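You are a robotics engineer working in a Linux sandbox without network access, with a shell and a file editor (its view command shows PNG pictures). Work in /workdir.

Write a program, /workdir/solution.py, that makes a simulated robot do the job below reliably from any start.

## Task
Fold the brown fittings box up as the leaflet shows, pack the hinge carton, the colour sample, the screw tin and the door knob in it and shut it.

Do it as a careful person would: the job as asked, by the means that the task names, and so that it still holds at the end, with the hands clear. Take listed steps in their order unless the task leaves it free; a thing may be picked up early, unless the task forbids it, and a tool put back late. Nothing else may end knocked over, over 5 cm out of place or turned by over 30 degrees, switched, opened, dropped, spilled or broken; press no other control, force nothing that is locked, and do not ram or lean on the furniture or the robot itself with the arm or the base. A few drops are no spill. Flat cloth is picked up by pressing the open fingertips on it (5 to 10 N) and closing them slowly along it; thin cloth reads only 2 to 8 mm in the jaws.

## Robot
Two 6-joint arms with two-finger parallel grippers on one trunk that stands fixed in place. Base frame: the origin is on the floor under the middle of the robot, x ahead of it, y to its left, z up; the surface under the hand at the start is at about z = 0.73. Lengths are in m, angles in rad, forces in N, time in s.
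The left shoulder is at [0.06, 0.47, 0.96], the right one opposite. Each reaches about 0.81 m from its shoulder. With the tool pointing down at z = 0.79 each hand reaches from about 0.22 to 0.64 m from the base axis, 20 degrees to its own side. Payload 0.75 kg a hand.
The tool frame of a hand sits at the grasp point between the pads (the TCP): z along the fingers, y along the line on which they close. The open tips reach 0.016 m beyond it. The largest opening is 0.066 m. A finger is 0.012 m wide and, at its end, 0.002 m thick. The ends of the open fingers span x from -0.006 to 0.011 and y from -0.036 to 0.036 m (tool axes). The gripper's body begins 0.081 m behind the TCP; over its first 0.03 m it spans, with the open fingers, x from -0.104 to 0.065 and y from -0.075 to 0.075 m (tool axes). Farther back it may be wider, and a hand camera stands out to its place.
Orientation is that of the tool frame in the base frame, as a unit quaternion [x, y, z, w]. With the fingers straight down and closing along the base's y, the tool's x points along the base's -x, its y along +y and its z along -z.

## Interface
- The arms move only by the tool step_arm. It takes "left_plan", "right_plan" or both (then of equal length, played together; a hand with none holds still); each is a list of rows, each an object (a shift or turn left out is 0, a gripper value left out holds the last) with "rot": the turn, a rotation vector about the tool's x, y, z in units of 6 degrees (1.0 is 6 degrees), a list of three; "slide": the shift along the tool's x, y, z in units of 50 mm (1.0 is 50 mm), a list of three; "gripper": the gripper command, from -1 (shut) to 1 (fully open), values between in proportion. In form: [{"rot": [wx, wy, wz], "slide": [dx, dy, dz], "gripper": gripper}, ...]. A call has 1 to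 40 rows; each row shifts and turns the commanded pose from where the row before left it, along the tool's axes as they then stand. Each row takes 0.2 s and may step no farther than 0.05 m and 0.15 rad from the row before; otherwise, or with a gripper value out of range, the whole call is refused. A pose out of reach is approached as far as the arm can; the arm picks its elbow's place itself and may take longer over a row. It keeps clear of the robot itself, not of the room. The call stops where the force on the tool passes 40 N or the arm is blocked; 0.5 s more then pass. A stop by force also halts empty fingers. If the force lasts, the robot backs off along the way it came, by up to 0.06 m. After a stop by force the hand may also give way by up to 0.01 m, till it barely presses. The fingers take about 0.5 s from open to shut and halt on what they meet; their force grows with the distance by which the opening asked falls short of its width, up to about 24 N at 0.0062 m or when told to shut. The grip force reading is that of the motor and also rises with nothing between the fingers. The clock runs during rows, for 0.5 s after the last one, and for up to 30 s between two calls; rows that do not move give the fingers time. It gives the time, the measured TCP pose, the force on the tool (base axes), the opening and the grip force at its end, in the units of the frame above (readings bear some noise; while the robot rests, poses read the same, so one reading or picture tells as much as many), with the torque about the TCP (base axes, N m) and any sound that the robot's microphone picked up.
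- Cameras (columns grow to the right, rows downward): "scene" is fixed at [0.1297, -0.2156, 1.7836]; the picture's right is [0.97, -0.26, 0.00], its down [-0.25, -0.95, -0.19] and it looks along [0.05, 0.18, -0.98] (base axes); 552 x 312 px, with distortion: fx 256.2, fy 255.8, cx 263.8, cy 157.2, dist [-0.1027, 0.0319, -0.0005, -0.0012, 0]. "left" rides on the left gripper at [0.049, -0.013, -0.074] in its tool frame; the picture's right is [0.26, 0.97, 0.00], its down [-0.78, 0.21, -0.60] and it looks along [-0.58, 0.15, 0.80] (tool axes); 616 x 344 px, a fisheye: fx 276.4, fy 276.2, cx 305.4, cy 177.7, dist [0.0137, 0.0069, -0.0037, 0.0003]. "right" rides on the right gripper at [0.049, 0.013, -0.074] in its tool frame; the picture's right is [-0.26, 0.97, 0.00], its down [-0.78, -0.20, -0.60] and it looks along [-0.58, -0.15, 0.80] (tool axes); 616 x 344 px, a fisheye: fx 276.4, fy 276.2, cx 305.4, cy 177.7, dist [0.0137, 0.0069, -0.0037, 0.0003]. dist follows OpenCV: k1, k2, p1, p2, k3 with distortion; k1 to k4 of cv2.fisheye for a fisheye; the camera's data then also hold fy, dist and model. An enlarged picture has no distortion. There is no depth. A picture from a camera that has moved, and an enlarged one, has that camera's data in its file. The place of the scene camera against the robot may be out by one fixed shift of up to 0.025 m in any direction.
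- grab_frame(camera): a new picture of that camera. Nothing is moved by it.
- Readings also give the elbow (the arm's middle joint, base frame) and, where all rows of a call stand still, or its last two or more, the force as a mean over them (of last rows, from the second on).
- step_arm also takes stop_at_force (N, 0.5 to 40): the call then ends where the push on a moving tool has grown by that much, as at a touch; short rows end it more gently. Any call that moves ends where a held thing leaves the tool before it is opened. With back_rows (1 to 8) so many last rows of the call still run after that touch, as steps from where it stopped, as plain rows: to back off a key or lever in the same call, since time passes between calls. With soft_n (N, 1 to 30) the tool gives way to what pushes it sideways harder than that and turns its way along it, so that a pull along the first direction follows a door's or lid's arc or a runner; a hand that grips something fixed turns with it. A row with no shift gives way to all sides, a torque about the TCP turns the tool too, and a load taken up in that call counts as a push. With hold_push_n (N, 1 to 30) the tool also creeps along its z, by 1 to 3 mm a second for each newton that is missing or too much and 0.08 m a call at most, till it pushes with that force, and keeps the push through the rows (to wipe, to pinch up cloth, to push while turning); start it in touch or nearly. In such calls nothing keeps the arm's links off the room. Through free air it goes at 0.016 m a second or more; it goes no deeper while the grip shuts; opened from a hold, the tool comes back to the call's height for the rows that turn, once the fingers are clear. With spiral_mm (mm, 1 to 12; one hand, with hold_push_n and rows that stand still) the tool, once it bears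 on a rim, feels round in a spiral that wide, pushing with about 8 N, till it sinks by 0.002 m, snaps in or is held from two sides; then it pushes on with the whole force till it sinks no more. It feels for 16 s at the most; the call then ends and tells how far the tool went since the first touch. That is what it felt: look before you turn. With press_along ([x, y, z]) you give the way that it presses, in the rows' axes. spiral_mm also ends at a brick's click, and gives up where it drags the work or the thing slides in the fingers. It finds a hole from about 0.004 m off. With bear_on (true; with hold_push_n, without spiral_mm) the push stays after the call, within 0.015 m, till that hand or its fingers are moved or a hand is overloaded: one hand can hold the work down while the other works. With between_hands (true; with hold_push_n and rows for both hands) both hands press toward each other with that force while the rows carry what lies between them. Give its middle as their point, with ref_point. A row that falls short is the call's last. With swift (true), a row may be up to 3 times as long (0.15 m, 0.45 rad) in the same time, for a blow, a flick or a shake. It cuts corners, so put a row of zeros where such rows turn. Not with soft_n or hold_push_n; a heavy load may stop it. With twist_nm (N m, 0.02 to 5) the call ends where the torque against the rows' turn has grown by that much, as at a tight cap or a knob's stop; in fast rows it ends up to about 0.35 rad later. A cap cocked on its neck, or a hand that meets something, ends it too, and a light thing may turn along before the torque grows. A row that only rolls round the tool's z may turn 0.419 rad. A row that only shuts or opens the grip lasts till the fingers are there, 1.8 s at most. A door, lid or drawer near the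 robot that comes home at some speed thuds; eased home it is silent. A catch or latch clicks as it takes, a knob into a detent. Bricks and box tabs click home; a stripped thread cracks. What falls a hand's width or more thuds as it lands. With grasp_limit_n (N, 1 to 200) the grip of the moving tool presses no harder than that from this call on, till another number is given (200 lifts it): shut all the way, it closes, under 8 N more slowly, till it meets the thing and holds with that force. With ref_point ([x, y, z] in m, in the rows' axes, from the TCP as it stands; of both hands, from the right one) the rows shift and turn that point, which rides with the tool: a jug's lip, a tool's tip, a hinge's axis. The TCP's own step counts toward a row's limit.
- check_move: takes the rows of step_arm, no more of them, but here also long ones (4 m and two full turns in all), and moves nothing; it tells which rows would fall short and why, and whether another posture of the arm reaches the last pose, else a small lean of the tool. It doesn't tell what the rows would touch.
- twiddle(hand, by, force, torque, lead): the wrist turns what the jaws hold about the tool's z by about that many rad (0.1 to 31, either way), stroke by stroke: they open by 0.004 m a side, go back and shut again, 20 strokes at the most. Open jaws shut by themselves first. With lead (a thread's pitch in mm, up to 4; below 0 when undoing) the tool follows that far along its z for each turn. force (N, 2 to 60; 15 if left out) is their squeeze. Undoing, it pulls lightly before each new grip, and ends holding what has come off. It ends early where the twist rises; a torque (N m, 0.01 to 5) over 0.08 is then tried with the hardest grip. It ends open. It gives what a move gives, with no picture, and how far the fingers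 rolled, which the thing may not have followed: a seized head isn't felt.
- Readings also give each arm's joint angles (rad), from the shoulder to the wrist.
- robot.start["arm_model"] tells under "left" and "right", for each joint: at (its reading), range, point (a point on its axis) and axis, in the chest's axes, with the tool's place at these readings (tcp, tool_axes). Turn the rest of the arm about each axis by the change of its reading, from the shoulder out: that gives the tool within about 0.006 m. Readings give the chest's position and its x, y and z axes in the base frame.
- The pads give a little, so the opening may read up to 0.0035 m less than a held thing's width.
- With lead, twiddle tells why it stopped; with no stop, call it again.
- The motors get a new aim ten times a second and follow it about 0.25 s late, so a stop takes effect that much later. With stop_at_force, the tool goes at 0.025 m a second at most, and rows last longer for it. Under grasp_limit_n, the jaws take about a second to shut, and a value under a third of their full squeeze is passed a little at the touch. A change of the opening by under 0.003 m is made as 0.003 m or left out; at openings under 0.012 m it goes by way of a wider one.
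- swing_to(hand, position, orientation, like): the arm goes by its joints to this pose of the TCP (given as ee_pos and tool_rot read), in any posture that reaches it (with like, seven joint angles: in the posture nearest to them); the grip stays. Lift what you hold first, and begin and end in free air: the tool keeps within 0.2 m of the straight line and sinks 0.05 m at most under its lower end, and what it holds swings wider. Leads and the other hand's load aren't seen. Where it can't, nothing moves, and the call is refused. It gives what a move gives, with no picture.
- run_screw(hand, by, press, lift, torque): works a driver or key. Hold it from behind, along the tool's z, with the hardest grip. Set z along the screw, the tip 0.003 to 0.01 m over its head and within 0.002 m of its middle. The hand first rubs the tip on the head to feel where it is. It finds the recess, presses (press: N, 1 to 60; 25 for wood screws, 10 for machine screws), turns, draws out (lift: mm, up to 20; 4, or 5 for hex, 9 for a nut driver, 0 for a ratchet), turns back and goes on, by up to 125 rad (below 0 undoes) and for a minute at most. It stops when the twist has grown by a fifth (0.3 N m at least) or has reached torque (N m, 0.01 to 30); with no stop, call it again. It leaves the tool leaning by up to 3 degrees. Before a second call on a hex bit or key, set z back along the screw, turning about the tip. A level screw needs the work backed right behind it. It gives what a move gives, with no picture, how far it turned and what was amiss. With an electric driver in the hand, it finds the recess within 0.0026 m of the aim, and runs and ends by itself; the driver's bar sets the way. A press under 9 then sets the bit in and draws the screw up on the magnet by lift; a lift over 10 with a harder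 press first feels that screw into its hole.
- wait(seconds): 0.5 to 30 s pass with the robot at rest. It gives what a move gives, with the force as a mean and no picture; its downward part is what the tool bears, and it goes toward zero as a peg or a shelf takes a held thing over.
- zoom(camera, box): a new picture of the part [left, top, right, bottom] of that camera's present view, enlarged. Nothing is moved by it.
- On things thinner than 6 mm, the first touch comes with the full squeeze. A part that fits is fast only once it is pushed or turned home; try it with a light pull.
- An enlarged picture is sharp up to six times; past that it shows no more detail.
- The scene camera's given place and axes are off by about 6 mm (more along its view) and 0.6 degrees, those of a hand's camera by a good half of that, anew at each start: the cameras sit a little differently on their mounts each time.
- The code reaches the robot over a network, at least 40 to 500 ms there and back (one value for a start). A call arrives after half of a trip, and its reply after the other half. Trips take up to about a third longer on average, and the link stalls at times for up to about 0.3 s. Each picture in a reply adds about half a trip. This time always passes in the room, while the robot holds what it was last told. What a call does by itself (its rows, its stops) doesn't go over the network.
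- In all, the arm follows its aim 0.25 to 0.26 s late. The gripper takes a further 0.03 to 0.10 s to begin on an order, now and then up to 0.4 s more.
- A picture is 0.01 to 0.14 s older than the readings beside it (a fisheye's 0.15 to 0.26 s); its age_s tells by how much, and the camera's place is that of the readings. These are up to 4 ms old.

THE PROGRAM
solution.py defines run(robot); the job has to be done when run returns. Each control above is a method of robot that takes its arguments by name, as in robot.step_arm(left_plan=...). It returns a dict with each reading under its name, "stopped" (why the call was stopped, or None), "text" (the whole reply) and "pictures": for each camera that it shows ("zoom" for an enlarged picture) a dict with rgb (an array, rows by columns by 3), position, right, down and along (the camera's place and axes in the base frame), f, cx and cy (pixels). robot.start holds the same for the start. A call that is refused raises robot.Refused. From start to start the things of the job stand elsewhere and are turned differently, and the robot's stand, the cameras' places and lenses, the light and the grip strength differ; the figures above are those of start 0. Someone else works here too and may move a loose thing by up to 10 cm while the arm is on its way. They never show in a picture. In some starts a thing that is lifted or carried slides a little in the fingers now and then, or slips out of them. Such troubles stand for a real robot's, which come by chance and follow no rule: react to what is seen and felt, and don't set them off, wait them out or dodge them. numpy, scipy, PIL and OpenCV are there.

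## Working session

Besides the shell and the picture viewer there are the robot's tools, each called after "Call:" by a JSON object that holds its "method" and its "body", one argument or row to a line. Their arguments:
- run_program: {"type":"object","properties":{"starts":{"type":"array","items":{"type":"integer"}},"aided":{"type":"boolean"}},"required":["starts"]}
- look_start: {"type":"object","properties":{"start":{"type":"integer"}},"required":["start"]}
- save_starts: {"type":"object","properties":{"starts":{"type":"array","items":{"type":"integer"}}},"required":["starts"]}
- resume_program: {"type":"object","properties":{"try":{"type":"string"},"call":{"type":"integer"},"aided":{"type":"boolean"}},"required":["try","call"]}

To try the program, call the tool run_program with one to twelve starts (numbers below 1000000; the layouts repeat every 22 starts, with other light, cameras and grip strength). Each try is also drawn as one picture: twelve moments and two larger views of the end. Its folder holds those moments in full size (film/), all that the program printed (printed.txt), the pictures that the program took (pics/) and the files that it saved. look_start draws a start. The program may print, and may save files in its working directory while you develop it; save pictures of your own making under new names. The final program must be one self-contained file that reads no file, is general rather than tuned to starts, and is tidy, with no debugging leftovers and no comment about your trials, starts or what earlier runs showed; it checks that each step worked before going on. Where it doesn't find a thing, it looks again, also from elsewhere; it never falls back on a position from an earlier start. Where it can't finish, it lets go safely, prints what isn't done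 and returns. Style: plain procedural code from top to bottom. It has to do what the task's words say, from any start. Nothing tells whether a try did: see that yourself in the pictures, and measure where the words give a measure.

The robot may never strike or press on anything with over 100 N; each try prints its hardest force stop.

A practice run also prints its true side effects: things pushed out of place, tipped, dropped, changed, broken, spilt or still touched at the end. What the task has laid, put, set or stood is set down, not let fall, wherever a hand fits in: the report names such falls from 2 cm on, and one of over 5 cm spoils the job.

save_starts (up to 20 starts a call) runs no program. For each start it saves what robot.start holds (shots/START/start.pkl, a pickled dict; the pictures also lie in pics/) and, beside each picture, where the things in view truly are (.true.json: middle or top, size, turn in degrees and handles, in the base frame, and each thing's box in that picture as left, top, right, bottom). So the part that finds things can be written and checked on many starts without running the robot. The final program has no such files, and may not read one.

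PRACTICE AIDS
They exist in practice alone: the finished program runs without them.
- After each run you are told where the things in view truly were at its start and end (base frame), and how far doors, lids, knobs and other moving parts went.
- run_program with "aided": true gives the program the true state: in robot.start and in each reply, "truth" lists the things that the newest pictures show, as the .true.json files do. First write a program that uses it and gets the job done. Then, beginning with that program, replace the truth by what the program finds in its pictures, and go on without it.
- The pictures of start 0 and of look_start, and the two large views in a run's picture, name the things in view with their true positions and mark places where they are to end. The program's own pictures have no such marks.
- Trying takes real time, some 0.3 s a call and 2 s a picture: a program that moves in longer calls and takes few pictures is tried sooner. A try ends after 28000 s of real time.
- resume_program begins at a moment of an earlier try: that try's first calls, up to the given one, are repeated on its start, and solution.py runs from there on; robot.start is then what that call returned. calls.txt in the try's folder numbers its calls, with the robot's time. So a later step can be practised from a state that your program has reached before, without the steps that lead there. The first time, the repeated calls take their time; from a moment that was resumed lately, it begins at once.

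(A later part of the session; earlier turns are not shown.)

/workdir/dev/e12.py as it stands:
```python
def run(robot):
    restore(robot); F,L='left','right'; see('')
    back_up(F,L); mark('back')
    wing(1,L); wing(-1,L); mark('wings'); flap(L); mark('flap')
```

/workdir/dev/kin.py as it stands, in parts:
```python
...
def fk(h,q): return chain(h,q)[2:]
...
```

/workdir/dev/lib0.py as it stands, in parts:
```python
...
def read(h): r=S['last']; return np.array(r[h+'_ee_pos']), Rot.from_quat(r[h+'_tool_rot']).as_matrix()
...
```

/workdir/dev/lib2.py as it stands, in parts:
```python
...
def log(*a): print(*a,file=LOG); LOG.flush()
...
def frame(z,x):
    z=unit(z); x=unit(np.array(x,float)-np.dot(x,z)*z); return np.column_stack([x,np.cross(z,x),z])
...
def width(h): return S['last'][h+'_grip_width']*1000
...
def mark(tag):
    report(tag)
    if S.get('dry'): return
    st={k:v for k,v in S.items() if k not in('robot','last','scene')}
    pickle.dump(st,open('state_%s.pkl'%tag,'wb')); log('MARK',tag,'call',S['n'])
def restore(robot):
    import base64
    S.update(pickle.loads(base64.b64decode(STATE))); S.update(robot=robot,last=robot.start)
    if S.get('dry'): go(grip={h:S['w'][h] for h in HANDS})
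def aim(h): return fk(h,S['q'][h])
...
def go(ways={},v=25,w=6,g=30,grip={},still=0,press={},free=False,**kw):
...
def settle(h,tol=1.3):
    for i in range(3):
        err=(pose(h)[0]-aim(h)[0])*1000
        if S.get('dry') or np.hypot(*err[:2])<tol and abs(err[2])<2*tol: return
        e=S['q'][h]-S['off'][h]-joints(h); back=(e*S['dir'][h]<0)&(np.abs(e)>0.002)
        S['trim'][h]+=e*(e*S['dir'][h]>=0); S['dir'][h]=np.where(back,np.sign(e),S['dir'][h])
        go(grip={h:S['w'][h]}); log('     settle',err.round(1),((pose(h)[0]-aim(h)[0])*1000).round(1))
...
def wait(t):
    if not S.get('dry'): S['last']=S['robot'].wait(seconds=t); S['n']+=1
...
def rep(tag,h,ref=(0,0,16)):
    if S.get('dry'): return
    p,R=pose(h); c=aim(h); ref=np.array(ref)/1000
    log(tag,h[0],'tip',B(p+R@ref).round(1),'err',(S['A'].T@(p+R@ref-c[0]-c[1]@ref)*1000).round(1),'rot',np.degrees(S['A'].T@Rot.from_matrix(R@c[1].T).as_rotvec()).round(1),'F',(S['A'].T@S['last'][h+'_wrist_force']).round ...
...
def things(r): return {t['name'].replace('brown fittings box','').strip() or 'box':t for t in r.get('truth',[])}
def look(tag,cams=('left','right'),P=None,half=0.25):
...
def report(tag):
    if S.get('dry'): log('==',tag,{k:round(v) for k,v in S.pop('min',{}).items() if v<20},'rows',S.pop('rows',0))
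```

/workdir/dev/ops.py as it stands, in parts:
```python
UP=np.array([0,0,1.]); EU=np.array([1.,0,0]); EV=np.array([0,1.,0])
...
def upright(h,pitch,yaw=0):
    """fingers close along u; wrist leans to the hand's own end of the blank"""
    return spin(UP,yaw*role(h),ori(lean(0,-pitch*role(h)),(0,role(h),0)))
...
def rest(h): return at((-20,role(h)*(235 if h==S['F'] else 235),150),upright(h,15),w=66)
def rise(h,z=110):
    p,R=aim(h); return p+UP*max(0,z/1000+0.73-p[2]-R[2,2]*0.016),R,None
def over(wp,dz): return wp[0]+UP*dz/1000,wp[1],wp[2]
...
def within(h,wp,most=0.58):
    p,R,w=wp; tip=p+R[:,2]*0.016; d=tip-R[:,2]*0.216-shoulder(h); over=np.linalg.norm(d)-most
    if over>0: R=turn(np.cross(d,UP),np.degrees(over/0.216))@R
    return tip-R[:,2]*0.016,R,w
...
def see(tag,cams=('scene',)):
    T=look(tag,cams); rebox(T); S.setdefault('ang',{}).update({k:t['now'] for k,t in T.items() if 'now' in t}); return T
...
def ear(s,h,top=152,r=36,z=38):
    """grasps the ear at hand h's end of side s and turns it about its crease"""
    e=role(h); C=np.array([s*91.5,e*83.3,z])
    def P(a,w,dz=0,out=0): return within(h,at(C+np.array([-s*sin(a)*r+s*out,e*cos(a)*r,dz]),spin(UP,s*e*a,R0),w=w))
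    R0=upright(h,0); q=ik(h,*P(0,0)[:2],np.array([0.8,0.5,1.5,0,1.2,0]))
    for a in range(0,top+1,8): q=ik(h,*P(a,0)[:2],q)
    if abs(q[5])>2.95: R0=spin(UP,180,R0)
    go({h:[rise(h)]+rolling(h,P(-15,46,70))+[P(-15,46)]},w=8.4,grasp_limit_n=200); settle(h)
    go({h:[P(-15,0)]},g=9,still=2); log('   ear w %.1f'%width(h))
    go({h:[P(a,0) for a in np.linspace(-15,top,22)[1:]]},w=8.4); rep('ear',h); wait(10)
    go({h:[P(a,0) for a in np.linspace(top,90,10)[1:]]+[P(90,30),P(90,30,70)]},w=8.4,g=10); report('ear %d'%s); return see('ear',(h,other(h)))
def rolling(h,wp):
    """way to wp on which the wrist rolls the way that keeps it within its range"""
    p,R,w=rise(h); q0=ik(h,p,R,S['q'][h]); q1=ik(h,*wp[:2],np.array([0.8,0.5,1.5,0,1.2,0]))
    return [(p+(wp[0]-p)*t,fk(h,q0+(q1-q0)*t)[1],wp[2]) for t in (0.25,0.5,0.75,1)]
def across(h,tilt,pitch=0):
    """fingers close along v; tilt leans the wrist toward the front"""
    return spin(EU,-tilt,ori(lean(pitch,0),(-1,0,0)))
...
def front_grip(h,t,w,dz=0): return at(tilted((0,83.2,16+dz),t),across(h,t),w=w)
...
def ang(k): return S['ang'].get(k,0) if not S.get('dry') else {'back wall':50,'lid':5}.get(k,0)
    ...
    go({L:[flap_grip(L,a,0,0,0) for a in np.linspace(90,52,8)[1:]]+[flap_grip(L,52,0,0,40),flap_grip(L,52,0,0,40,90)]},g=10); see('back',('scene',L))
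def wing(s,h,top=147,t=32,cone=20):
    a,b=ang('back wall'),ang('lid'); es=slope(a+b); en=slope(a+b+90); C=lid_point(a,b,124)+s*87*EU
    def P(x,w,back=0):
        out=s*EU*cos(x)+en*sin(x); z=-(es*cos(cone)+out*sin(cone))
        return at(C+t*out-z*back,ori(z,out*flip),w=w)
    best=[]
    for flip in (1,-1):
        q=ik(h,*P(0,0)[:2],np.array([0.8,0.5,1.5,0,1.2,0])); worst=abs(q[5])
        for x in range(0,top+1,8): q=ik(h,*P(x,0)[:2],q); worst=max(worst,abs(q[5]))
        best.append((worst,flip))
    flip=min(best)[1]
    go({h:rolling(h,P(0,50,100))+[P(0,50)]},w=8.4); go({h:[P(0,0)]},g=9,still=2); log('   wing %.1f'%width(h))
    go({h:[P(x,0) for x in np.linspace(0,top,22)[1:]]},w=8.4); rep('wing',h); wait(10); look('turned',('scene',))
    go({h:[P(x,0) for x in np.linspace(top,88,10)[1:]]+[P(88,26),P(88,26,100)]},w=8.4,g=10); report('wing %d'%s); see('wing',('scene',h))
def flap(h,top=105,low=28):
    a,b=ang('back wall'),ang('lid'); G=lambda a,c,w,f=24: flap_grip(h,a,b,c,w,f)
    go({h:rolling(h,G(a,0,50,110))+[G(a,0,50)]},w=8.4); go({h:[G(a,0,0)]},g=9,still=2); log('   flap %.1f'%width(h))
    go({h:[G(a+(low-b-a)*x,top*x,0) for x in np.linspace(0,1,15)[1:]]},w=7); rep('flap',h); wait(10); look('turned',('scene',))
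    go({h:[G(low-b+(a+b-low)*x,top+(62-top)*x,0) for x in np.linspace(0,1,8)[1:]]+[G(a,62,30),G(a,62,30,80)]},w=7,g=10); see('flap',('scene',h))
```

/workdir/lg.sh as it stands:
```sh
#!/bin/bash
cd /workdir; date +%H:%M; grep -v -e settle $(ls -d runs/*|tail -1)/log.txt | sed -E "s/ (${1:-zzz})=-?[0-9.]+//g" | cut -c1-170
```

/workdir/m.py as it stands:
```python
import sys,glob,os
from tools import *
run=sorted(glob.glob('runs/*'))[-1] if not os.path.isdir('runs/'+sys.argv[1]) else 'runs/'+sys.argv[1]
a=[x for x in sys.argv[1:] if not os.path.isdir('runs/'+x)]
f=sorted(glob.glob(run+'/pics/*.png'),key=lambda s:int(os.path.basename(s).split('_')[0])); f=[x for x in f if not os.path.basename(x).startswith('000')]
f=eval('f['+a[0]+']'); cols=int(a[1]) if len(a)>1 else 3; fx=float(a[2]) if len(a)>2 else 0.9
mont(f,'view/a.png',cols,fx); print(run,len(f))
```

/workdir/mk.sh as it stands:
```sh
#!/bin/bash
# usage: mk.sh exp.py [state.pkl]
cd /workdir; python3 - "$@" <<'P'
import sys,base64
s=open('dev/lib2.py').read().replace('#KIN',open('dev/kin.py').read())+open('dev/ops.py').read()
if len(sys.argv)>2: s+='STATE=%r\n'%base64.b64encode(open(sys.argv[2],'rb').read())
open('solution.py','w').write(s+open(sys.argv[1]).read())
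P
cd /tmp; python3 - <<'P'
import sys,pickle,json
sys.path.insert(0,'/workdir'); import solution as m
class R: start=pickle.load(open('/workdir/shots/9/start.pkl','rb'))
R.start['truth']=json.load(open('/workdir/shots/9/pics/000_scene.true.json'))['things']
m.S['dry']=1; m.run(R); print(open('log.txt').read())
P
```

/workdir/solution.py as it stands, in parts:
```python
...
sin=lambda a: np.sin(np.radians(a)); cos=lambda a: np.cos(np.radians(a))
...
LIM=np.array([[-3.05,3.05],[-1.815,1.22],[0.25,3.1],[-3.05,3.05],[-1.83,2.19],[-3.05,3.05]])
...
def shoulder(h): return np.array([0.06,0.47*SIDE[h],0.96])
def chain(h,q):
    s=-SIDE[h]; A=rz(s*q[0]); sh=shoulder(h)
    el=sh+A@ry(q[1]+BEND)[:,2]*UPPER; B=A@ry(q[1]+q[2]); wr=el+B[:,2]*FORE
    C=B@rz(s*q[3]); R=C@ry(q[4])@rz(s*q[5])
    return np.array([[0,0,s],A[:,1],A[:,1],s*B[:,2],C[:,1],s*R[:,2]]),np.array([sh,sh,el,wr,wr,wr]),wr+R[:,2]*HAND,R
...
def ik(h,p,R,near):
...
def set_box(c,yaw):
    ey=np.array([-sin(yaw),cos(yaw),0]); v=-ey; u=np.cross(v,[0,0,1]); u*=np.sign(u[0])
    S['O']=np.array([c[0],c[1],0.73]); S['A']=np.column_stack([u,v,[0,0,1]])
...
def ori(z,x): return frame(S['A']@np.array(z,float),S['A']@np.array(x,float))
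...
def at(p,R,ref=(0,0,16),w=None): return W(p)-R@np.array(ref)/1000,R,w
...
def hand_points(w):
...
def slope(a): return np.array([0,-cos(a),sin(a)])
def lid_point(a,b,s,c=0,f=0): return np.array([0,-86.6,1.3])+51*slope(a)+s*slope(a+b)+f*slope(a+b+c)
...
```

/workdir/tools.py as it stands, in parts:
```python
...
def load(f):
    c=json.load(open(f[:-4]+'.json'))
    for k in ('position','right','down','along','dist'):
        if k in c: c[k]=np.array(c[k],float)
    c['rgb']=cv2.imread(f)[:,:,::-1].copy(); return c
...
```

View /workdir/view/leaf.png

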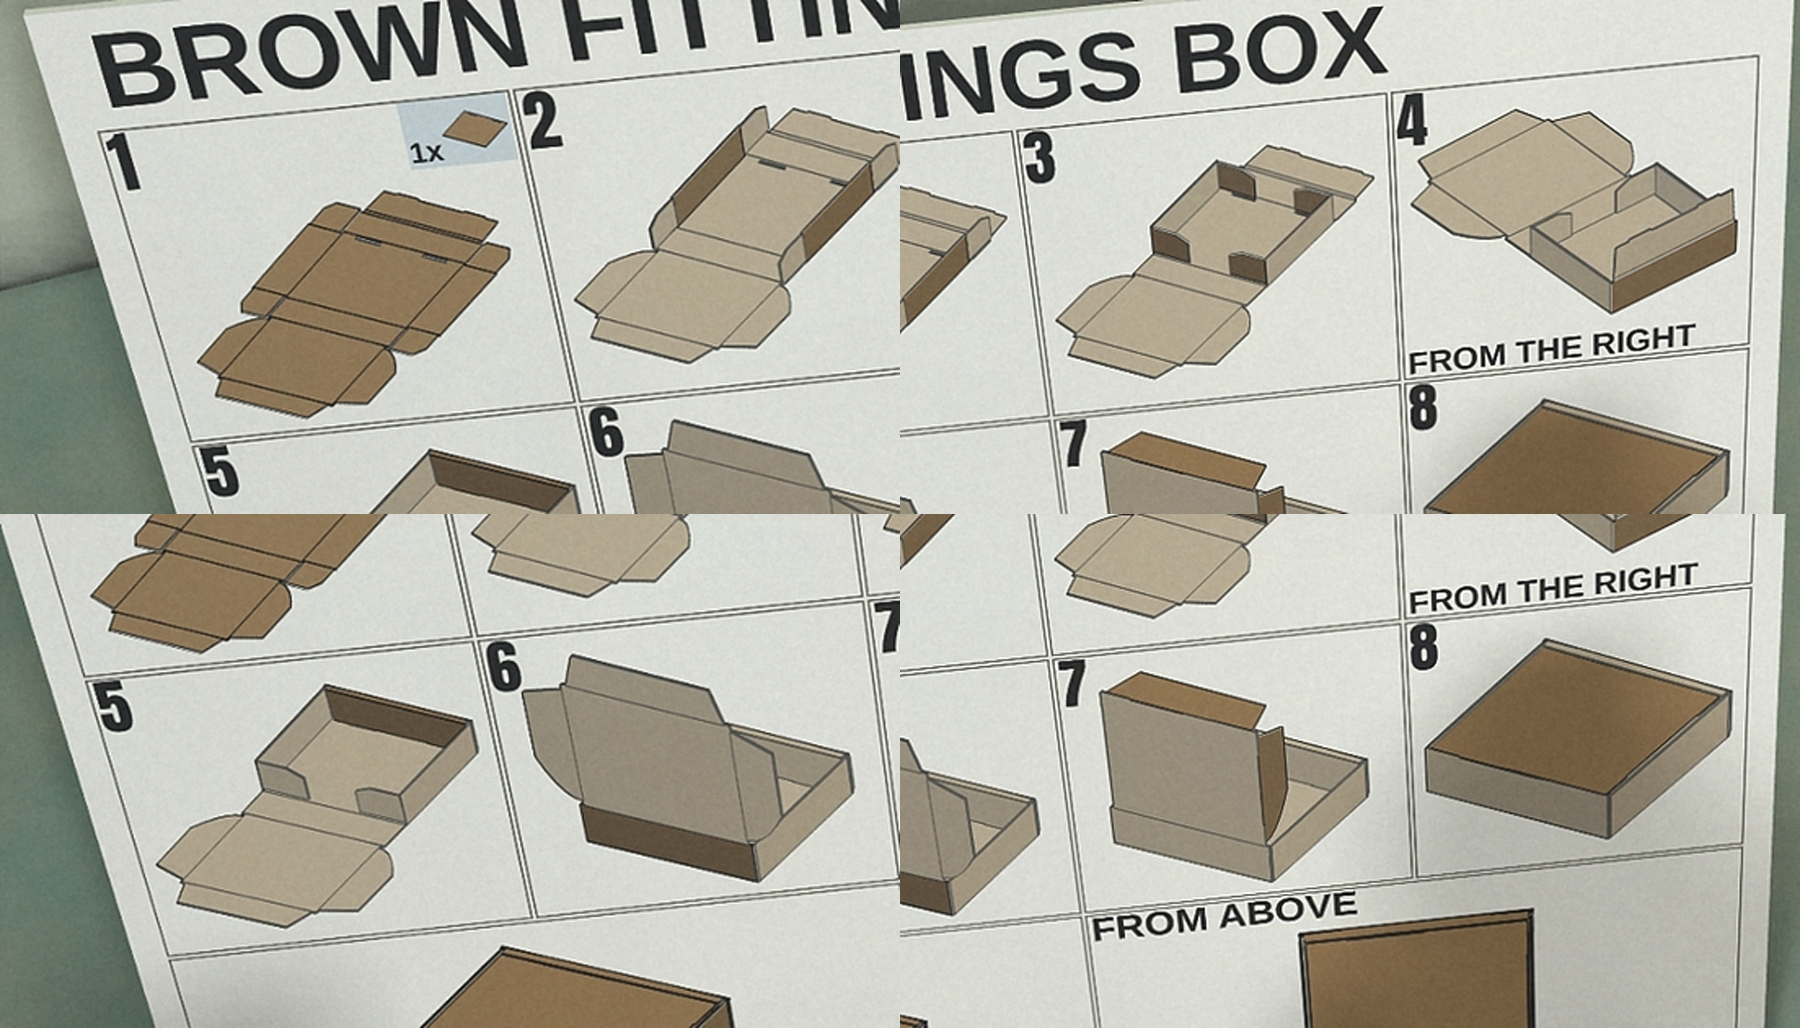

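Call:
{"method": "resume_program", "body": {
  "try": "049_start9",
  "call": 325,
  "aided": true
}}

```text
start 9: the program crashed; ended at 668 s after 26 calls; force stops 0; side effects: kit box front is still touched; kit box inner is still touched; picture: runs/050_start9/film.png
truly, at the start (base frame, m): brown fittings box middle [0.454, 0.073, 0.731], turned -175.0 degrees; hinge carton middle [0.514, -0.366, 0.741], turned 147.0 degrees; brown fittings box inside top [0.455, 0.072, 0.733], turned -175.0 degrees; colour sample middle [0.332, -0.374, 0.739], turned 44.0 degrees; screw tin middle [0.626, 0.203, 0.74], turned -38.0 degrees; door knob middle [0.569, 0.41, 0.741], turned 113.0 degrees; brown fittings box right front ear middle [0.328, 0.175, 0.731], turned to -0.0 degrees (shut 90.0, open 0.0); brown fittings box front wall middle [0.444, 0.185, 0.731], turned to -0.0 degrees (shut 90.0, open 0.0); brown fittings box wall top middle [0.442, 0.214, 0.731], turned to -0.0 degrees (shut 90.0, open 0.0); brown fittings box inner wall middle [0.439, 0.242, 0.731], turned to -0.0 degrees (shut 90.0, open 0.0); brown fittings box right lid wing middle [0.368, -0.158, 0.731], turned to 0.0 degrees (shut 90.0, open 0.0); brown fittings box right side middle [0.338, 0.063, 0.731], turned to 0.0 degrees (shut 90.0, open 0.0); brown fittings box lid middle [0.474, -0.145, 0.731], turned to 0.0 degrees (shut 90.0, open 0.0); brown fittings box right back ear middle [0.348, -0.048, 0.731], turned to 0.0 degrees (shut 90.0, open 0.0); brown fittings box lid flap middle [0.483, -0.247, 0.731], turned to 0.0 degrees (shut 90.0, open 0.0); brown fittings box back wall middle [0.464, -0.038, 0.731], turned to -0.0 degrees (shut 90.0, open 0.0)
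truly, at the end (base frame, m): brown fittings box middle [0.406, 0.019, 0.733], turned 175.0 degrees; hinge carton middle [0.514, -0.366, 0.741], turned 147.0 degrees; brown fittings box inside top [0.406, 0.017, 0.735], turned 175.0 degrees; colour sample middle [0.332, -0.374, 0.739], turned 44.0 degrees; screw tin middle [0.626, 0.203, 0.74], turned -38.0 degrees; door knob middle [0.569, 0.41, 0.741], turned 113.0 degrees; brown fittings box inner wall middle [0.413, 0.099, 0.759], turned to 95.6 degrees (shut 90.0, open 0.0); brown fittings box front wall middle [0.413, 0.105, 0.759], turned to 90.0 degrees (shut 90.0, open 0.0); brown fittings box wall top middle [0.413, 0.102, 0.784], turned to 85.0 degrees (shut 90.0, open 0.0); brown fittings box right side middle [0.314, 0.028, 0.757], turned to 90.0 degrees (shut 90.0, open 0.0); brown fittings box left side middle [0.496, 0.01, 0.76], turned to 90.0 degrees (shut 90.0, open 0.0); brown fittings box lid flap middle [0.377, -0.268, 0.853], turned to -8.7 degrees (shut 90.0, open 0.0); brown fittings box right lid wing middle [0.279, -0.172, 0.803], turned to 0.2 degrees (shut 90.0, open 0.0); brown fittings box right back ear middle [0.335, -0.058, 0.757], turned to 90.5 degrees (shut 90.0, open 0.0); brown fittings box left back ear middle [0.46, -0.07, 0.76], turned to 89.8 degrees (shut 90.0, open 0.0); brown fittings box lid middle [0.386, -0.179, 0.803], turned to -2.2 degrees (shut 90.0, open 0.0)
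truly, parts that move: brown fittings box right front ear turns from 90 (shut) to 0 (open) degrees: -0 at the start, -0 to 90.3 on the way, 89.6 at the end; brown fittings box front wall turns from 90 (shut) to 0 (open) degrees: -0 at the start, -0 to 90.5 on the way, 90 at the end; brown fittings box wall top turns from 90 (shut) to 0 (open) degrees: -0 at the start, -0 to 98.2 on the way, 85 at the end; brown fittings box inner wall turns from 90 (shut) to 0 (open) degrees: -0 at the start, -0 to 105.7 on the way, 95.6 at the end; brown fittings box right lid wing turns from 90 (shut) to 0 (open) degrees: 0 at the start, 0 to 0.3 on the way, 0.2 at the end; brown fittings box right side turns from 90 (shut) to 0 (open) degrees: 0 at the start, 0 to 90 on the way, 90 at the end; brown fittings box lid turns from 90 (shut) to 0 (open) degrees: 0 at the start, -4.4 to 11.6 on the way, -2.2 at the end; brown fittings box right back ear turns from 90 (shut) to 0 (open) degrees: 0 at the start, 0 to 90.6 on the way, 90.5 at the end
Traceback (most recent call last):
  File "solution.py", line 365, in run
    wing(1,L); wing(-1,L); mark('wings'); flap(L); mark('flap')
               ~~~~^^^^^^
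  File "solution.py", line 354, in wing
    go({h:[P(x,0) for x in np.linspace(0,top,22)[1:]]},w=8.4); rep('wing',h); wait(10); look('turned',('scene',))
    ~~^^^^^^^^^^^^^^^^^^^^^^^^^^^^^^^^^^^^^^^^^^^^^^^^^^^^^^^
  File "solution.py", line 97, in go
    if np.any(q<LIM[:,0]) or np.any(q>LIM[:,1]): log('LIMIT',h,q); raise RuntimeError('limit %s %s'%(h,q))
                                                                   ^^^^^^^^^^^^^^^^^^^^^^^^^^^^^^^^^^^^^^^
RuntimeError: limit right [0.6957 0.0073 2.5794 1.9206 0.3557 3.1809]
```

```bash
cd /workdir && ./lg.sh 'lbe|rbe|ls|rs|lfe|rfe'; ls runs/050_start9/pics; python3 m.py : 3 0.9
```

```text
01:27
#326  box [0.405, 0.015, 0.732] 175.0 0 fw=89.5 iw=93.1 wt=86.0
   wall 8.9
#331 tilted box [0.407, 0.021, 0.758] 175.0 16 fw=89.5 iw=94.1 wt=86.4
   flap 1.9
#335 30 box [0.407, 0.02, 0.741] 175.0 4 fw=90.4 iw=94.1 lid=10.5 lf=1.0 wt=86.4
#338 90 box [0.408, 0.022, 0.734] 175.0 1 bw=80.2 fw=90.2 iw=95.4 lid=9.6 lf=-0.5 wt=85.1
#341 back box [0.406, 0.019, 0.733] 175.0 1 bw=32.3 fw=89.6 iw=95.5 lid=-0.7 lf=0.8 wt=85.0
MARK back call 341
   wing 1.9
wing r tip [  62.9 -229.9  106.3] err [ 2.8 -3.7 -2.1] rot [ 1.2  2.7 -3. ] F [1. 1. 2.] w 2.2
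#346 turned box [0.404, 0.018, 0.733] 174.0 1 bw=32.1 fw=90.0 iw=95.6 llw=141.8 lid=-3.9 lf=-20.0 wt=85.0
#349 wing box [0.406, 0.019, 0.733] 175.0 1 fw=90.0 iw=95.6 llw=84.3 lf=-8.7 wt=85.0
   wing 0.0
LIMIT right [0.6957 0.0073 2.5794 1.9206 0.3557 3.1809]
380_scene.json
380_scene.png
381_scene.json
381_scene.png
386_right.json
386_right.png
390_left.json
390_left.png
394_scene.json
394_scene.png
396_scene.json
396_scene.png
397_right.json
397_right.png
402_scene.json
402_scene.png
404_scene.json
404_scene.png
405_right.json
405_right.png
runs/050_start9 10
```

View /workdir/view/a.png

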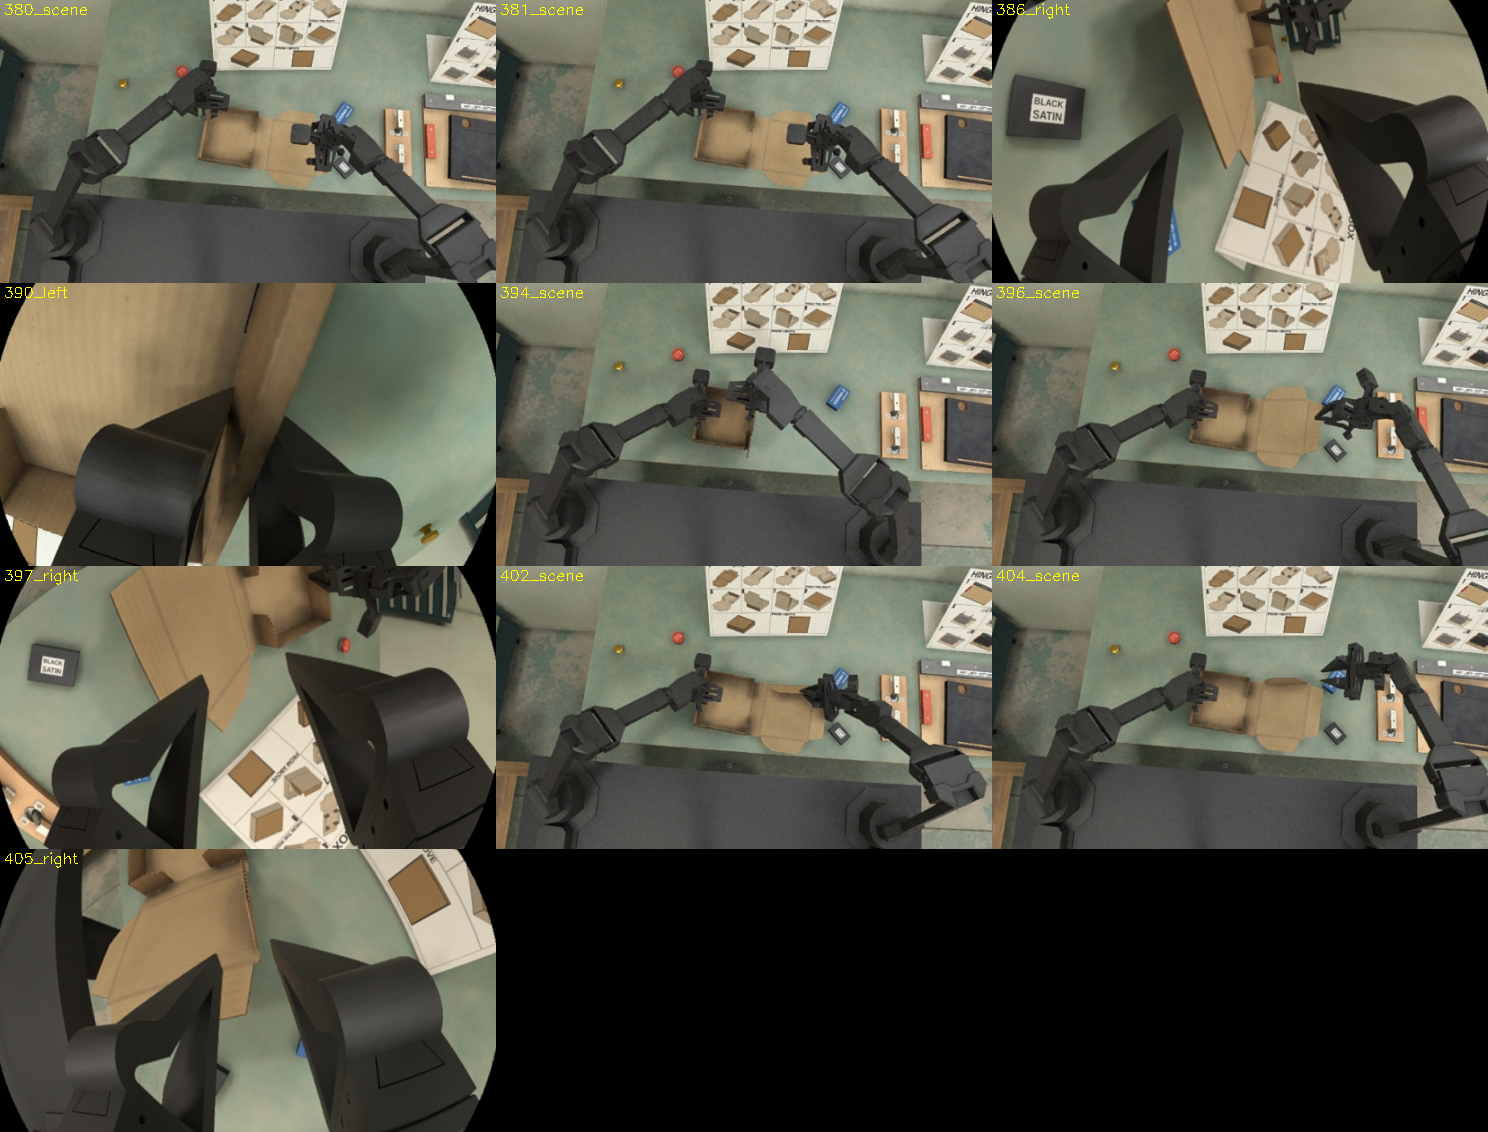

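```bash
cd /workdir && cat > dev/an7.py <<'E'
import sys; sys.path.insert(0,'/workdir')
import os; os.chdir('/tmp')
from solution import *
S['F']='left'; h='right'
Q0=np.array([0.8,0.5,1.5,0,1.2,0])
def ikp(p,R):
    q=ik(h,p,R,Q0)
    if q[4]<0: q=q.copy(); q[3]+=np.pi; q[4]*=-1; q[5]+=np.pi
    return (q+np.pi)%(2*np.pi)-np.pi
def margins(ws):
    q=ikp(*ws[0][:2]); m4=9; ml=9; pl=9; rr=0
    for p,R,w in ws:
        q=ik(h,p,R,q); m4=min(m4,abs(q[4])); ml=min(ml,(q-LIM[:,0]).min(),(LIM[:,1]-q).min()); rr=max(rr,np.linalg.norm(chain(h,q)[1][3]-shoulder(h)))
        pts=p+hand_points(w)@R.T; pl=min(pl,np.maximum(pts[:,0]-0.16,pts[:,2]-0.83).min(),pts[:,2].min()-0.73)
    return round(m4,2),round(ml,2),round(pl*1000),round(rr,2)
for c,yaw in (((0.39,0.03),180),((0.39,0.03),195),((0.39,0.03),210),((0.37,0.08),195),((0.37,0.08),210),((0.40,0.0),180),((0.42,0.04),190)):
    set_box(c,yaw); print(c,yaw,S['A'][:,1])
    for a in (34,):
        es=slope(a); en=slope(a+90)
        for s in (1,-1):
            out=[]
            for cone in (10,20,30,45):
                C=lid_point(a,0,124)+s*87*EU
                def P(x,flip):
                    o=s*EU*cos(x)+en*sin(x); z=-(es*cos(cone)+o*sin(cone)); return at(C+32*o,ori(z,o*flip),w=0)
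                out.append(max(((margins([P(x,f) for x in range(0,156,8)]),f) for f in (1,-1)),key=lambda m:m[0][1]))
            print('  ',s,[tuple(map(float,o[0]))+(o[1],) for o in out])
E
python3 dev/an7.py
```

```text
(0.39, 0.03) 180 [ 0.  1. -0.]
   1 [(0.77, 0.36, 87.0, 0.5, 1), (0.54, 0.25, 82.0, 0.53, 1), (0.31, 0.13, 76.0, 0.57, 1), (0.07, -0.23, 63.0, 0.61, -1)]
   -1 [(0.62, 0.42, 25.0, 0.32, 1), (0.36, 0.33, 14.0, 0.36, 1), (0.08, -0.05, 3.0, 0.4, 1), (0.32, 0.3, -28.0, 0.45, -1)]
(0.39, 0.03) 195 [-0.2588  0.9659 -0.    ]
   1 [(1.04, -0.12, 87.0, 0.6, 1), (0.81, -0.18, 82.0, 0.61, 1), (0.58, -0.19, 76.0, 0.61, 1), (0.23, -0.74, 63.0, 0.61, 1)]
   -1 [(0.89, 0.67, 87.0, 0.42, 1), (0.68, 0.61, 82.0, 0.46, 1), (0.45, 0.52, 70.0, 0.49, 1), (0.09, -0.62, 42.0, 0.53, 1)]
(0.39, 0.03) 210 [-0.5    0.866 -0.   ]
   1 [(1.4, -0.17, 87.0, 0.61, 1), (1.13, -0.18, 82.0, 0.61, 1), (0.88, -0.19, 76.0, 0.61, 1), (0.51, -0.22, 63.0, 0.61, 1)]
   -1 [(1.17, 0.39, 87.0, 0.52, 1), (0.96, 0.31, 82.0, 0.55, 1), (0.74, 0.19, 76.0, 0.58, 1), (0.4, -0.13, 63.0, 0.61, 1)]
(0.37, 0.08) 195 [-0.2588  0.9659 -0.    ]
   1 [(0.96, -0.04, 87.0, 0.6, 1), (0.73, -0.18, 82.0, 0.61, -1), (0.49, -0.26, 76.0, 0.61, -1), (0.16, -0.8, 63.0, 0.61, 1)]
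   -1 [(0.8, 0.67, 86.0, 0.42, 1), (0.58, 0.61, 68.0, 0.46, 1), (0.33, 0.53, 50.0, 0.49, 1), (0.07, -1.0, 32.0, 0.54, 1)]
(0.37, 0.08) 210 [-0.5    0.866 -0.   ]
   1 [(1.32, -0.17, 87.0, 0.61, 1), (1.06, -0.18, 82.0, 0.61, 1), (0.8, -0.19, 76.0, 0.61, 1), (0.43, -0.21, 63.0, 0.61, -1)]
   -1 [(1.09, 0.4, 87.0, 0.52, 1), (0.87, 0.31, 82.0, 0.55, 1), (0.65, 0.18, 76.0, 0.58, 1), (0.29, -0.11, 63.0, 0.61, 1)]
(0.4, 0.0) 180 [ 0.  1. -0.]
   1 [(0.83, 0.37, 87.0, 0.5, 1), (0.6, 0.26, 82.0, 0.54, 1), (0.37, 0.12, 76.0, 0.57, 1), (0.04, -0.23, 63.0, 0.61, -1)]
   -1 [(0.69, 0.41, 33.0, 0.32, 1), (0.44, 0.31, 20.0, 0.36, 1), (0.16, 0.17, 7.0, 0.4, 1), (0.26, 0.22, -28.0, 0.45, -1)]
(0.42, 0.04) 190 [-0.1736  0.9848 -0.    ]
   1 [(0.97, -0.04, 87.0, 0.6, 1), (0.75, -0.19, 82.0, 0.61, -1), (0.51, -0.27, 76.0, 0.61, -1), (0.17, -0.79, 63.0, 0.61, 1)]
   -1 [(0.82, 0.67, 87.0, 0.42, 1), (0.6, 0.61, 82.0, 0.46, 1), (0.36, 0.52, 71.0, 0.49, 1), (0.06, -0.67, 42.0, 0.54, 1)]
```

```bash
cd /workdir && python3 - <<'E'
s=open('dev/ops.py').read()
s=s.replace("def wing(s,h,top=147,t=32,cone=20):","def wing(s,h,top=150,t=32,cone=15):")
s+='''
def carry_box(F,centre,yaw):
    go({F:[front_grip(F,0,0,1)]}); set_box(centre,yaw); go({F:[front_grip(F,0,0,1),front_grip(F,0,0)]},v=8,w=2); settle(F); see('moved')
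def pack(h,t,size,spot,force):
    p=np.array(t['centre']); best=[]
    for yaw in ([t['yaw'],t['yaw']+180] if size[0]!=size[1] else np.degrees(np.arctan2(*(p-shoulder(h))[1::-1]))+np.array([180])):
        x=np.array([cos(yaw),sin(yaw),0]); d=(p-shoulder(h))*[1,1,0]
        for tilt in (0,10,-10,20,-20,30,-30,40,-40):
            z=-UP*cos(tilt)+x*sin(tilt); R=frame(z,x); tip=np.array([p[0],p[1],0.73+0.004+0.006*abs(sin(tilt))])
            if np.linalg.norm(tip-z*0.216-shoulder(h))<0.575: break
        for sv in (1,-1):
            R1=ori(-UP*cos(tilt)+sv*EV*sin(tilt),sv*EV); a=(tip-z*0.016,R,size[1]+20); b=at((*spot,2.6+4.5+6*abs(sin(tilt))),R1)
            qs=[ik(h,*w[:2],np.array([0.8,0.5,1.5,0,1.2,0])) for w in (a,b)]
            best.append((max(abs(q[5]) for q in qs)+10*max(0,np.linalg.norm(b[0]-R1[:,2]*0.2-shoulder(h))-0.57),len(best),a,b))
    _,_,a,b=min(best); a=(a[0],a[1],min(66,a[2])); hi=200
    go({h:[rise(h,hi)]+rolling(h,within(h,over(a,hi)))+[within(h,over(a,40))]},w=8.4,v=40,grasp_limit_n=force); go({h:[over(a,8)]}); settle(h); go({h:[a]},v=4)
    go(grip={h:0},still=6); w=width(h); log('   item %.1f'%w); a=(a[0],a[1],0)
    go({h:[within(h,over(a,hi))]}); log('   lifted %.1f'%width(h),S['last'][h+'_wrist_force'])
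    go({h:rolling(h,within(h,over(b,hi)))+[over(b,70),over(b,10)]},w=8.4,v=40); settle(h); go({h:[b]},v=4,press={h:(0,0,-2)}); rep('put',h)
    go({h:[(*aim(h),w+10)]},g=5,still=1,press={h:(0,0,0)}); go({h:[over((*aim(h),None),70),within(h,rise(h,hi))]}); report('pack')
def poke(h,p,n,pitch,w=40):
    """open fingertips, side by side along u, touch a face with the outward normal n at p"""
    R=upright(h,pitch); return at(np.array(p)+np.array(n)*6*abs((S['A'].T@R[:,0])@n),R,w=w)
def shut(F,L):
    def lid(a,b,s,gap=0):
        n=slope(a+b-90); return poke(L,lid_point(a,b,s)+n*(1.3+gap),n,80-(a+b-35)*0.4)
    a=ang('back wall')+ang('lid') if not S.get('dry') else 33; n=np.linspace(0,1,12)[1:]
    stop=poke(F,(0,89,30),EV,40)
    go({F:[rise(F)]+rolling(F,over(poke(F,(0,110,30),EV,40),100))+[poke(F,(0,110,30),EV,40),stop]},w=8.4,grasp_limit_n=200)
    go({L:[rise(L,220)]+rolling(L,over(lid(a,0,250,25),60))+[lid(a,0,230,25),lid(a,0,140,20)]},w=8.4); report('ready'); look('ready',('scene',L))
    go({L:[lid(a+(90-a)*x,0,140-55*x) for x in n]}); report('up'); see('up',('scene',F))
    go({L:[lid(90,35*x,85+12*x) for x in n]}); see('35',('scene',F))
    go({L:[lid(90,35+33*x,97+13*x) for x in n]}); report('68'); see('68',('scene',F)); mark('68')
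def tuck(F,L):
    def lid(a,b,s,gap=0):
        n=slope(a+b-90); return poke(L,lid_point(a,b,s)+n*(1.3+gap),n,80-(a+b-35)*0.4)
    def fl(b,c,f): n=slope(b+c); return poke(F,lid_point(90,b,163,c,f)+n*1.3,n,55)
    go({F:[poke(F,(0,135,40),EV,45),poke(F,(0,135,115),EV,55),fl(68,40,28)]+[fl(68,c,28) for c in range(50,111,10)]},v=15); see('pushed',('scene',F))
    go({L:[lid(90,b,110+(b-68)/4) for b in (72,76,80,83)],F:[fl(72,108,28),fl(76,105,25),fl(80,101,14),fl(83,98,7)]},v=15); report('in'); see('in',('scene',F))
    go({F:[poke(F,(0,130,90),EV,55),poke(F,(0,170,130),EV,40)]})
    go({L:[lid(90,b,114) for b in (87,90)]},v=4); go(press={L:(0,0,-6)},still=2); see('pressed',('scene',F)); wait(12)
    go({L:[over((*aim(L),None),60),rest(L)]},press={L:(0,0,0)}); see('shut',('scene',F)); wait(10); see('later',('scene',F))
'''
open('dev/ops.py','w').write(s)
open('dev/e13.py','w').write('''def run(robot):
    restore(robot); F,L='left','right'; T=see('')
    if S.get('dry'): T=things(robot.start)
    go({L:[within(L,rise(L,200))]}); carry_box(F,(0.39,0.03),184)
    wing(1,L); wing(-1,L); mark('wings'); flap(L); mark('flap')
    go({F:[front_grip(F,0,30),front_grip(F,0,30,90)]},g=6); go({F:[rest(F)]})
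    pack(L,T['hinge carton'],(82,46),(36,-27),10); pack(L,T['colour sample'],(66,44),(-36,-33),10); go({L:rolling(L,over(rest(L),100))})
    pack(F,T['screw tin'],(43,43),(-36,35),12); pack(F,T['door knob'],(30,30),(36,42),12); see('packed',('scene',F)); mark('packed')
    shut(F,L); tuck(F,L); mark('shut')
''')
E
./mk.sh dev/e13.py runs/050_start9/state_back.pkl | grep -e == -e jump -e Err -e File; python3 -c "
import json;print([t for t in json.load(open('/workdir/shots/9/pics/000_scene.true.json'))['things'] if 'brown' not in t['name']])"
```

```text
   jump right [ 0.0065  0.2069 -0.3836 -0.0005  0.1807  0.1014]
== wing 1 {'rreach': 8} rows 66
   jump right [ 0.0244 -0.0001 -0.03   -0.2163  0.0026  0.3547]
== wing -1 {'rq4': 14, 'rlim5': -28} rows 61
== wings {} rows 0
== flap {} rows 51
== pack {'rreach': 1, 'rlim1': -4, 'rlim2': 8} rows 93
== pack {} rows 68
== pack {} rows 73
== pack {} rows 68
== packed {} rows 0
== ready {} rows 34
== up {} rows 12
== 68 {} rows 22
== 68 {} rows 0
== in {'hands': 5} rows 24
== shut {} rows 27
[{'name': 'hinge carton', 'centre': [0.514, -0.366, 0.741], 'size': [0.082, 0.046, 0.023], 'yaw': 147.0, 'tilt': 0, 'foot_top_z': [0.73, 0.753], 'box': [374, 112, 395, 137]}, {'name': 'colour sample', 'centre': [0.332, -0.374, 0.739], 'size': [0.066, 0.044, 0.018], 'yaw': 44.0, 'tilt': 0, 'foot_top_z': [0.73, 0.748], 'box': [369, 172, 396, 197]}, {'name': 'screw tin', 'centre': [0.626, 0.203, 0.74], 'size': [0.043, 0.043, 0.021], 'yaw': -38.0, 'tilt': 0, 'foot_top_z': [0.73, 0.751], 'box': [195, 72, 210, 87]}, {'name': 'door knob', 'centre': [0.569, 0.41, 0.741], 'size': [0.03, 0.03, 0.023], 'yaw': 113.0, 'tilt': 0, 'foot_top_z': [0.73, 0.753], 'box': [131, 87, 141, 97]}]
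```

```bash
cd /workdir && python3 - <<'E'
s=open('dev/ops.py').read()
a=s.index('def rolling'); b=s.index('def across')
s=s[:a]+'''def posture(h,wp):
    q=ik(h,*wp[:2],np.zeros(6))
    if q[4]<0: q=q*[1,1,1,1,-1,1]+[0,0,0,np.pi,0,np.pi]
    return (q+np.pi)%(2*np.pi)-np.pi
def rolling(h,wp,z=110):
    """way to wp along which the joints move evenly"""
    a=rise(h,z); q0=ik(h,*a[:2],S['q'][h]); q1=posture(h,wp); out=[]; n=int(max(np.abs(q1-q0).max()/0.13,np.linalg.norm(wp[0]-a[0])/0.035))+1
    for t in np.linspace(0,1,n+1)[1:]:
        p,R=fk(h,q0+(q1-q0)*t); p[2]=a[0][2]+(wp[0][2]-a[0][2])*t; out.append((p,R,wp[2]))
    return out
'''+s[b:]
s=s.replace("ik(h,*P(0,0)[:2],np.array([0.8,0.5,1.5,0,1.2,0]))","posture(h,P(0,0))")
a=s.index('def pack'); b=s.index("    _,_,a,b=min(best)")
s=s[:a]+'''def stretch(h,wp): return np.linalg.norm(wp[0]-wp[1][:,2]*0.2-shoulder(h))
def pack(h,t,size,spot,force):
    p=np.array(t['centre']); best=[]
    for yaw in ([t['yaw'],t['yaw']+180] if size[0]!=size[1] else np.degrees(np.arctan2(*(p-shoulder(h))[1::-1]))+np.array([0,180])):
        x=np.array([cos(yaw),sin(yaw),0])
        for tilt in range(-40,41,5):
            z=-UP*cos(tilt)+x*sin(tilt); R=frame(z,x); tip=np.array([p[0],p[1],0.73+0.004+0.006*abs(sin(tilt))])
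            for sv in (1,-1):
                R1=ori(-UP*cos(tilt)+sv*EV*sin(tilt),sv*EV); a=(tip-z*0.016,R,size[1]+20); b=at((*spot,2.6+4.5+6*abs(sin(tilt))),R1)
                best.append((abs(tilt)/50+sum(max(0,abs(posture(h,w)[5])-2.6)*10+100*max(0,stretch(h,w)-0.57) for w in (a,b)),len(best),a,b))
'''+s[b:]
s=s.replace("rolling(h,within(h,over(a,hi)))","rolling(h,within(h,over(a,hi)),hi)").replace("rolling(h,within(h,over(b,hi)))","rolling(h,within(h,over(b,hi)),hi)").replace("rolling(L,over(lid(a,0,250,25),60))","rolling(L,over(lid(a,0,250,25),60),220)")
open('dev/ops.py','w').write(s)
E
./mk.sh dev/e13.py runs/050_start9/state_back.pkl | grep -e == -e jump -e Err -e File
```

```text
== wing 1 {'rreach': 8} rows 70
   jump right [ 0.0244 -0.0001 -0.03   -0.2163  0.0026  0.3547]
== wing -1 {'rq4': 14} rows 66
== wings {} rows 0
== flap {} rows 55
== pack {} rows 106
== pack {} rows 80
== pack {'llim1': 16} rows 122
== pack {} rows 68
== packed {} rows 0
== ready {} rows 36
== up {} rows 12
== 68 {} rows 22
== 68 {} rows 0
== in {'hands': 5} rows 24
== shut {} rows 27
```

```bash
cd /workdir && sed -i 's/(a+b-35)\*0.4/(a+b-35)*0.3/; s/{.back wall.:50,.lid.:5}/{"back wall":32,"lid":0}/' dev/ops.py && ./mk.sh dev/e13.py runs/050_start9/state_back.pkl | grep -e == -e jump -e Err -e File | grep -v '{}'
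```

```text
== pack {'llim1': 16} rows 122
```

Call:
{"method": "resume_program", "body": {
  "try": "050_start9",
  "call": 341,
  "aided": true
}}

```text
start 9: the program crashed; ended at 895 s after 115 calls; force stops 0; side effects: kit box lid is still touched; picture: runs/051_start9/film.png
truly, at the start (base frame, m): brown fittings box middle [0.454, 0.073, 0.731], turned -175.0 degrees; hinge carton middle [0.514, -0.366, 0.741], turned 147.0 degrees; brown fittings box inside top [0.455, 0.072, 0.733], turned -175.0 degrees; colour sample middle [0.332, -0.374, 0.739], turned 44.0 degrees; screw tin middle [0.626, 0.203, 0.74], turned -38.0 degrees; door knob middle [0.569, 0.41, 0.741], turned 113.0 degrees; brown fittings box right front ear middle [0.328, 0.175, 0.731], turned to -0.0 degrees (shut 90.0, open 0.0); brown fittings box front wall middle [0.444, 0.185, 0.731], turned to -0.0 degrees (shut 90.0, open 0.0); brown fittings box wall top middle [0.442, 0.214, 0.731], turned to -0.0 degrees (shut 90.0, open 0.0); brown fittings box inner wall middle [0.439, 0.242, 0.731], turned to -0.0 degrees (shut 90.0, open 0.0); brown fittings box right lid wing middle [0.368, -0.158, 0.731], turned to 0.0 degrees (shut 90.0, open 0.0); brown fittings box right side middle [0.338, 0.063, 0.731], turned to 0.0 degrees (shut 90.0, open 0.0); brown fittings box lid middle [0.474, -0.145, 0.731], turned to 0.0 degrees (shut 90.0, open 0.0); brown fittings box right back ear middle [0.348, -0.048, 0.731], turned to 0.0 degrees (shut 90.0, open 0.0); brown fittings box lid flap middle [0.483, -0.247, 0.731], turned to 0.0 degrees (shut 90.0, open 0.0); brown fittings box back wall middle [0.464, -0.038, 0.731], turned to -0.0 degrees (shut 90.0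, open 0.0)
truly, at the end (base frame, m): brown fittings box middle [0.429, 0.114, 0.731], turned -173.0 degrees; hinge carton middle [0.465, 0.096, 0.744], turned -82.0 degrees; colour sample middle [0.394, 0.076, 0.742], turned -83.0 degrees; brown fittings box lid middle [0.433, 0.083, 0.844], turned to 40.4 degrees (shut 90.0, open 0.0); brown fittings box lid flap middle [0.424, 0.157, 0.9], turned to 61.0 degrees (shut 90.0, open 0.0); brown fittings box right lid wing middle [0.34, 0.089, 0.833], turned to 77.4 degrees (shut 90.0, open 0.0); brown fittings box left lid wing middle [0.522, 0.11, 0.833], turned to 76.4 degrees (shut 90.0, open 0.0); brown fittings box back wall middle [0.439, 0.029, 0.757], turned to 91.1 degrees (shut 90.0, open 0.0); brown fittings box right back ear middle [0.374, 0.032, 0.758], turned to 105.1 degrees (shut 90.0, open 0.0); brown fittings box left back ear middle [0.502, 0.047, 0.758], turned to 106.2 degrees (shut 90.0, open 0.0); brown fittings box wall top middle [0.419, 0.197, 0.783], turned to 84.1 degrees (shut 90.0, open 0.0); brown fittings box right side middle [0.338, 0.104, 0.757], turned to 88.6 degrees (shut 90.0, open 0.0); brown fittings box left side middle [0.52, 0.125, 0.757], turned to 88.6 degrees (shut 90.0, open 0.0); brown fittings box front wall middle [0.419, 0.201, 0.757], turned to 89.5 degrees (shut 90.0, open 0.0); brown fittings box inner wall middle [0.42, 0.194, 0.758], turned to 95.1 degrees (shut 90.0, open 0.0); leaflet middle [0.758, -0.109, 0.863], turned -85.0 degrees
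truly, parts that move: brown fittings box right front ear turns from 90 (shut) to 0 (open) degrees: -0 at the start, -0 to 89.6 on the way, 89.6 at the end; brown fittings box front wall turns from 90 (shut) to 0 (open) degrees: -0 at the start, -0 to 90.5 on the way, 89.5 at the end; brown fittings box wall top turns from 90 (shut) to 0 (open) degrees: -0 at the start, -0 to 86.4 on the way, 84.1 at the end; brown fittings box inner wall turns from 90 (shut) to 0 (open) degrees: -0 at the start, -0 to 96.5 on the way, 95.1 at the end; brown fittings box right lid wing turns from 90 (shut) to 0 (open) degrees: 0 at the start, 0 to 141.6 on the way, 77.4 at the end; brown fittings box right side turns from 90 (shut) to 0 (open) degrees: 0 at the start, 0 to 90 on the way, 88.6 at the end; brown fittings box lid turns from 90 (shut) to 0 (open) degrees: 0 at the start, -5.4 to 40.4 on the way, 40.4 at the end; brown fittings box right back ear turns from 90 (shut) to 0 (open) degrees: 0 at the start, 0 to 105.4 on the way, 105.1 at the end
Traceback (most recent call last):
  File "solution.py", line 417, in run
    shut(F,L); tuck(F,L); mark('shut')
               ~~~~^^^^^
  File "solution.py", line 406, in tuck
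    go({L:[lid(90,b,114) for b in (87,90)]},v=4); go(press={L:(0,0,-6)},still=2); see('pressed',('scene',F)); wait(12)
    ~~^^^^^^^^^^^^^^^^^^^^^^^^^^^^^^^^^^^^^^^^^^
  File "solution.py", line 97, in go
    if np.any(q<LIM[:,0]) or np.any(q>LIM[:,1]): log('LIMIT',h,q); raise RuntimeError('limit %s %s'%(h,q))
                                                                   ^^^^^^^^^^^^^^^^^^^^^^^^^^^^^^^^^^^^^^^
RuntimeError: limit right [ 0.8868  1.2235  0.4818  0.5439  1.0147 -0.9939]
```

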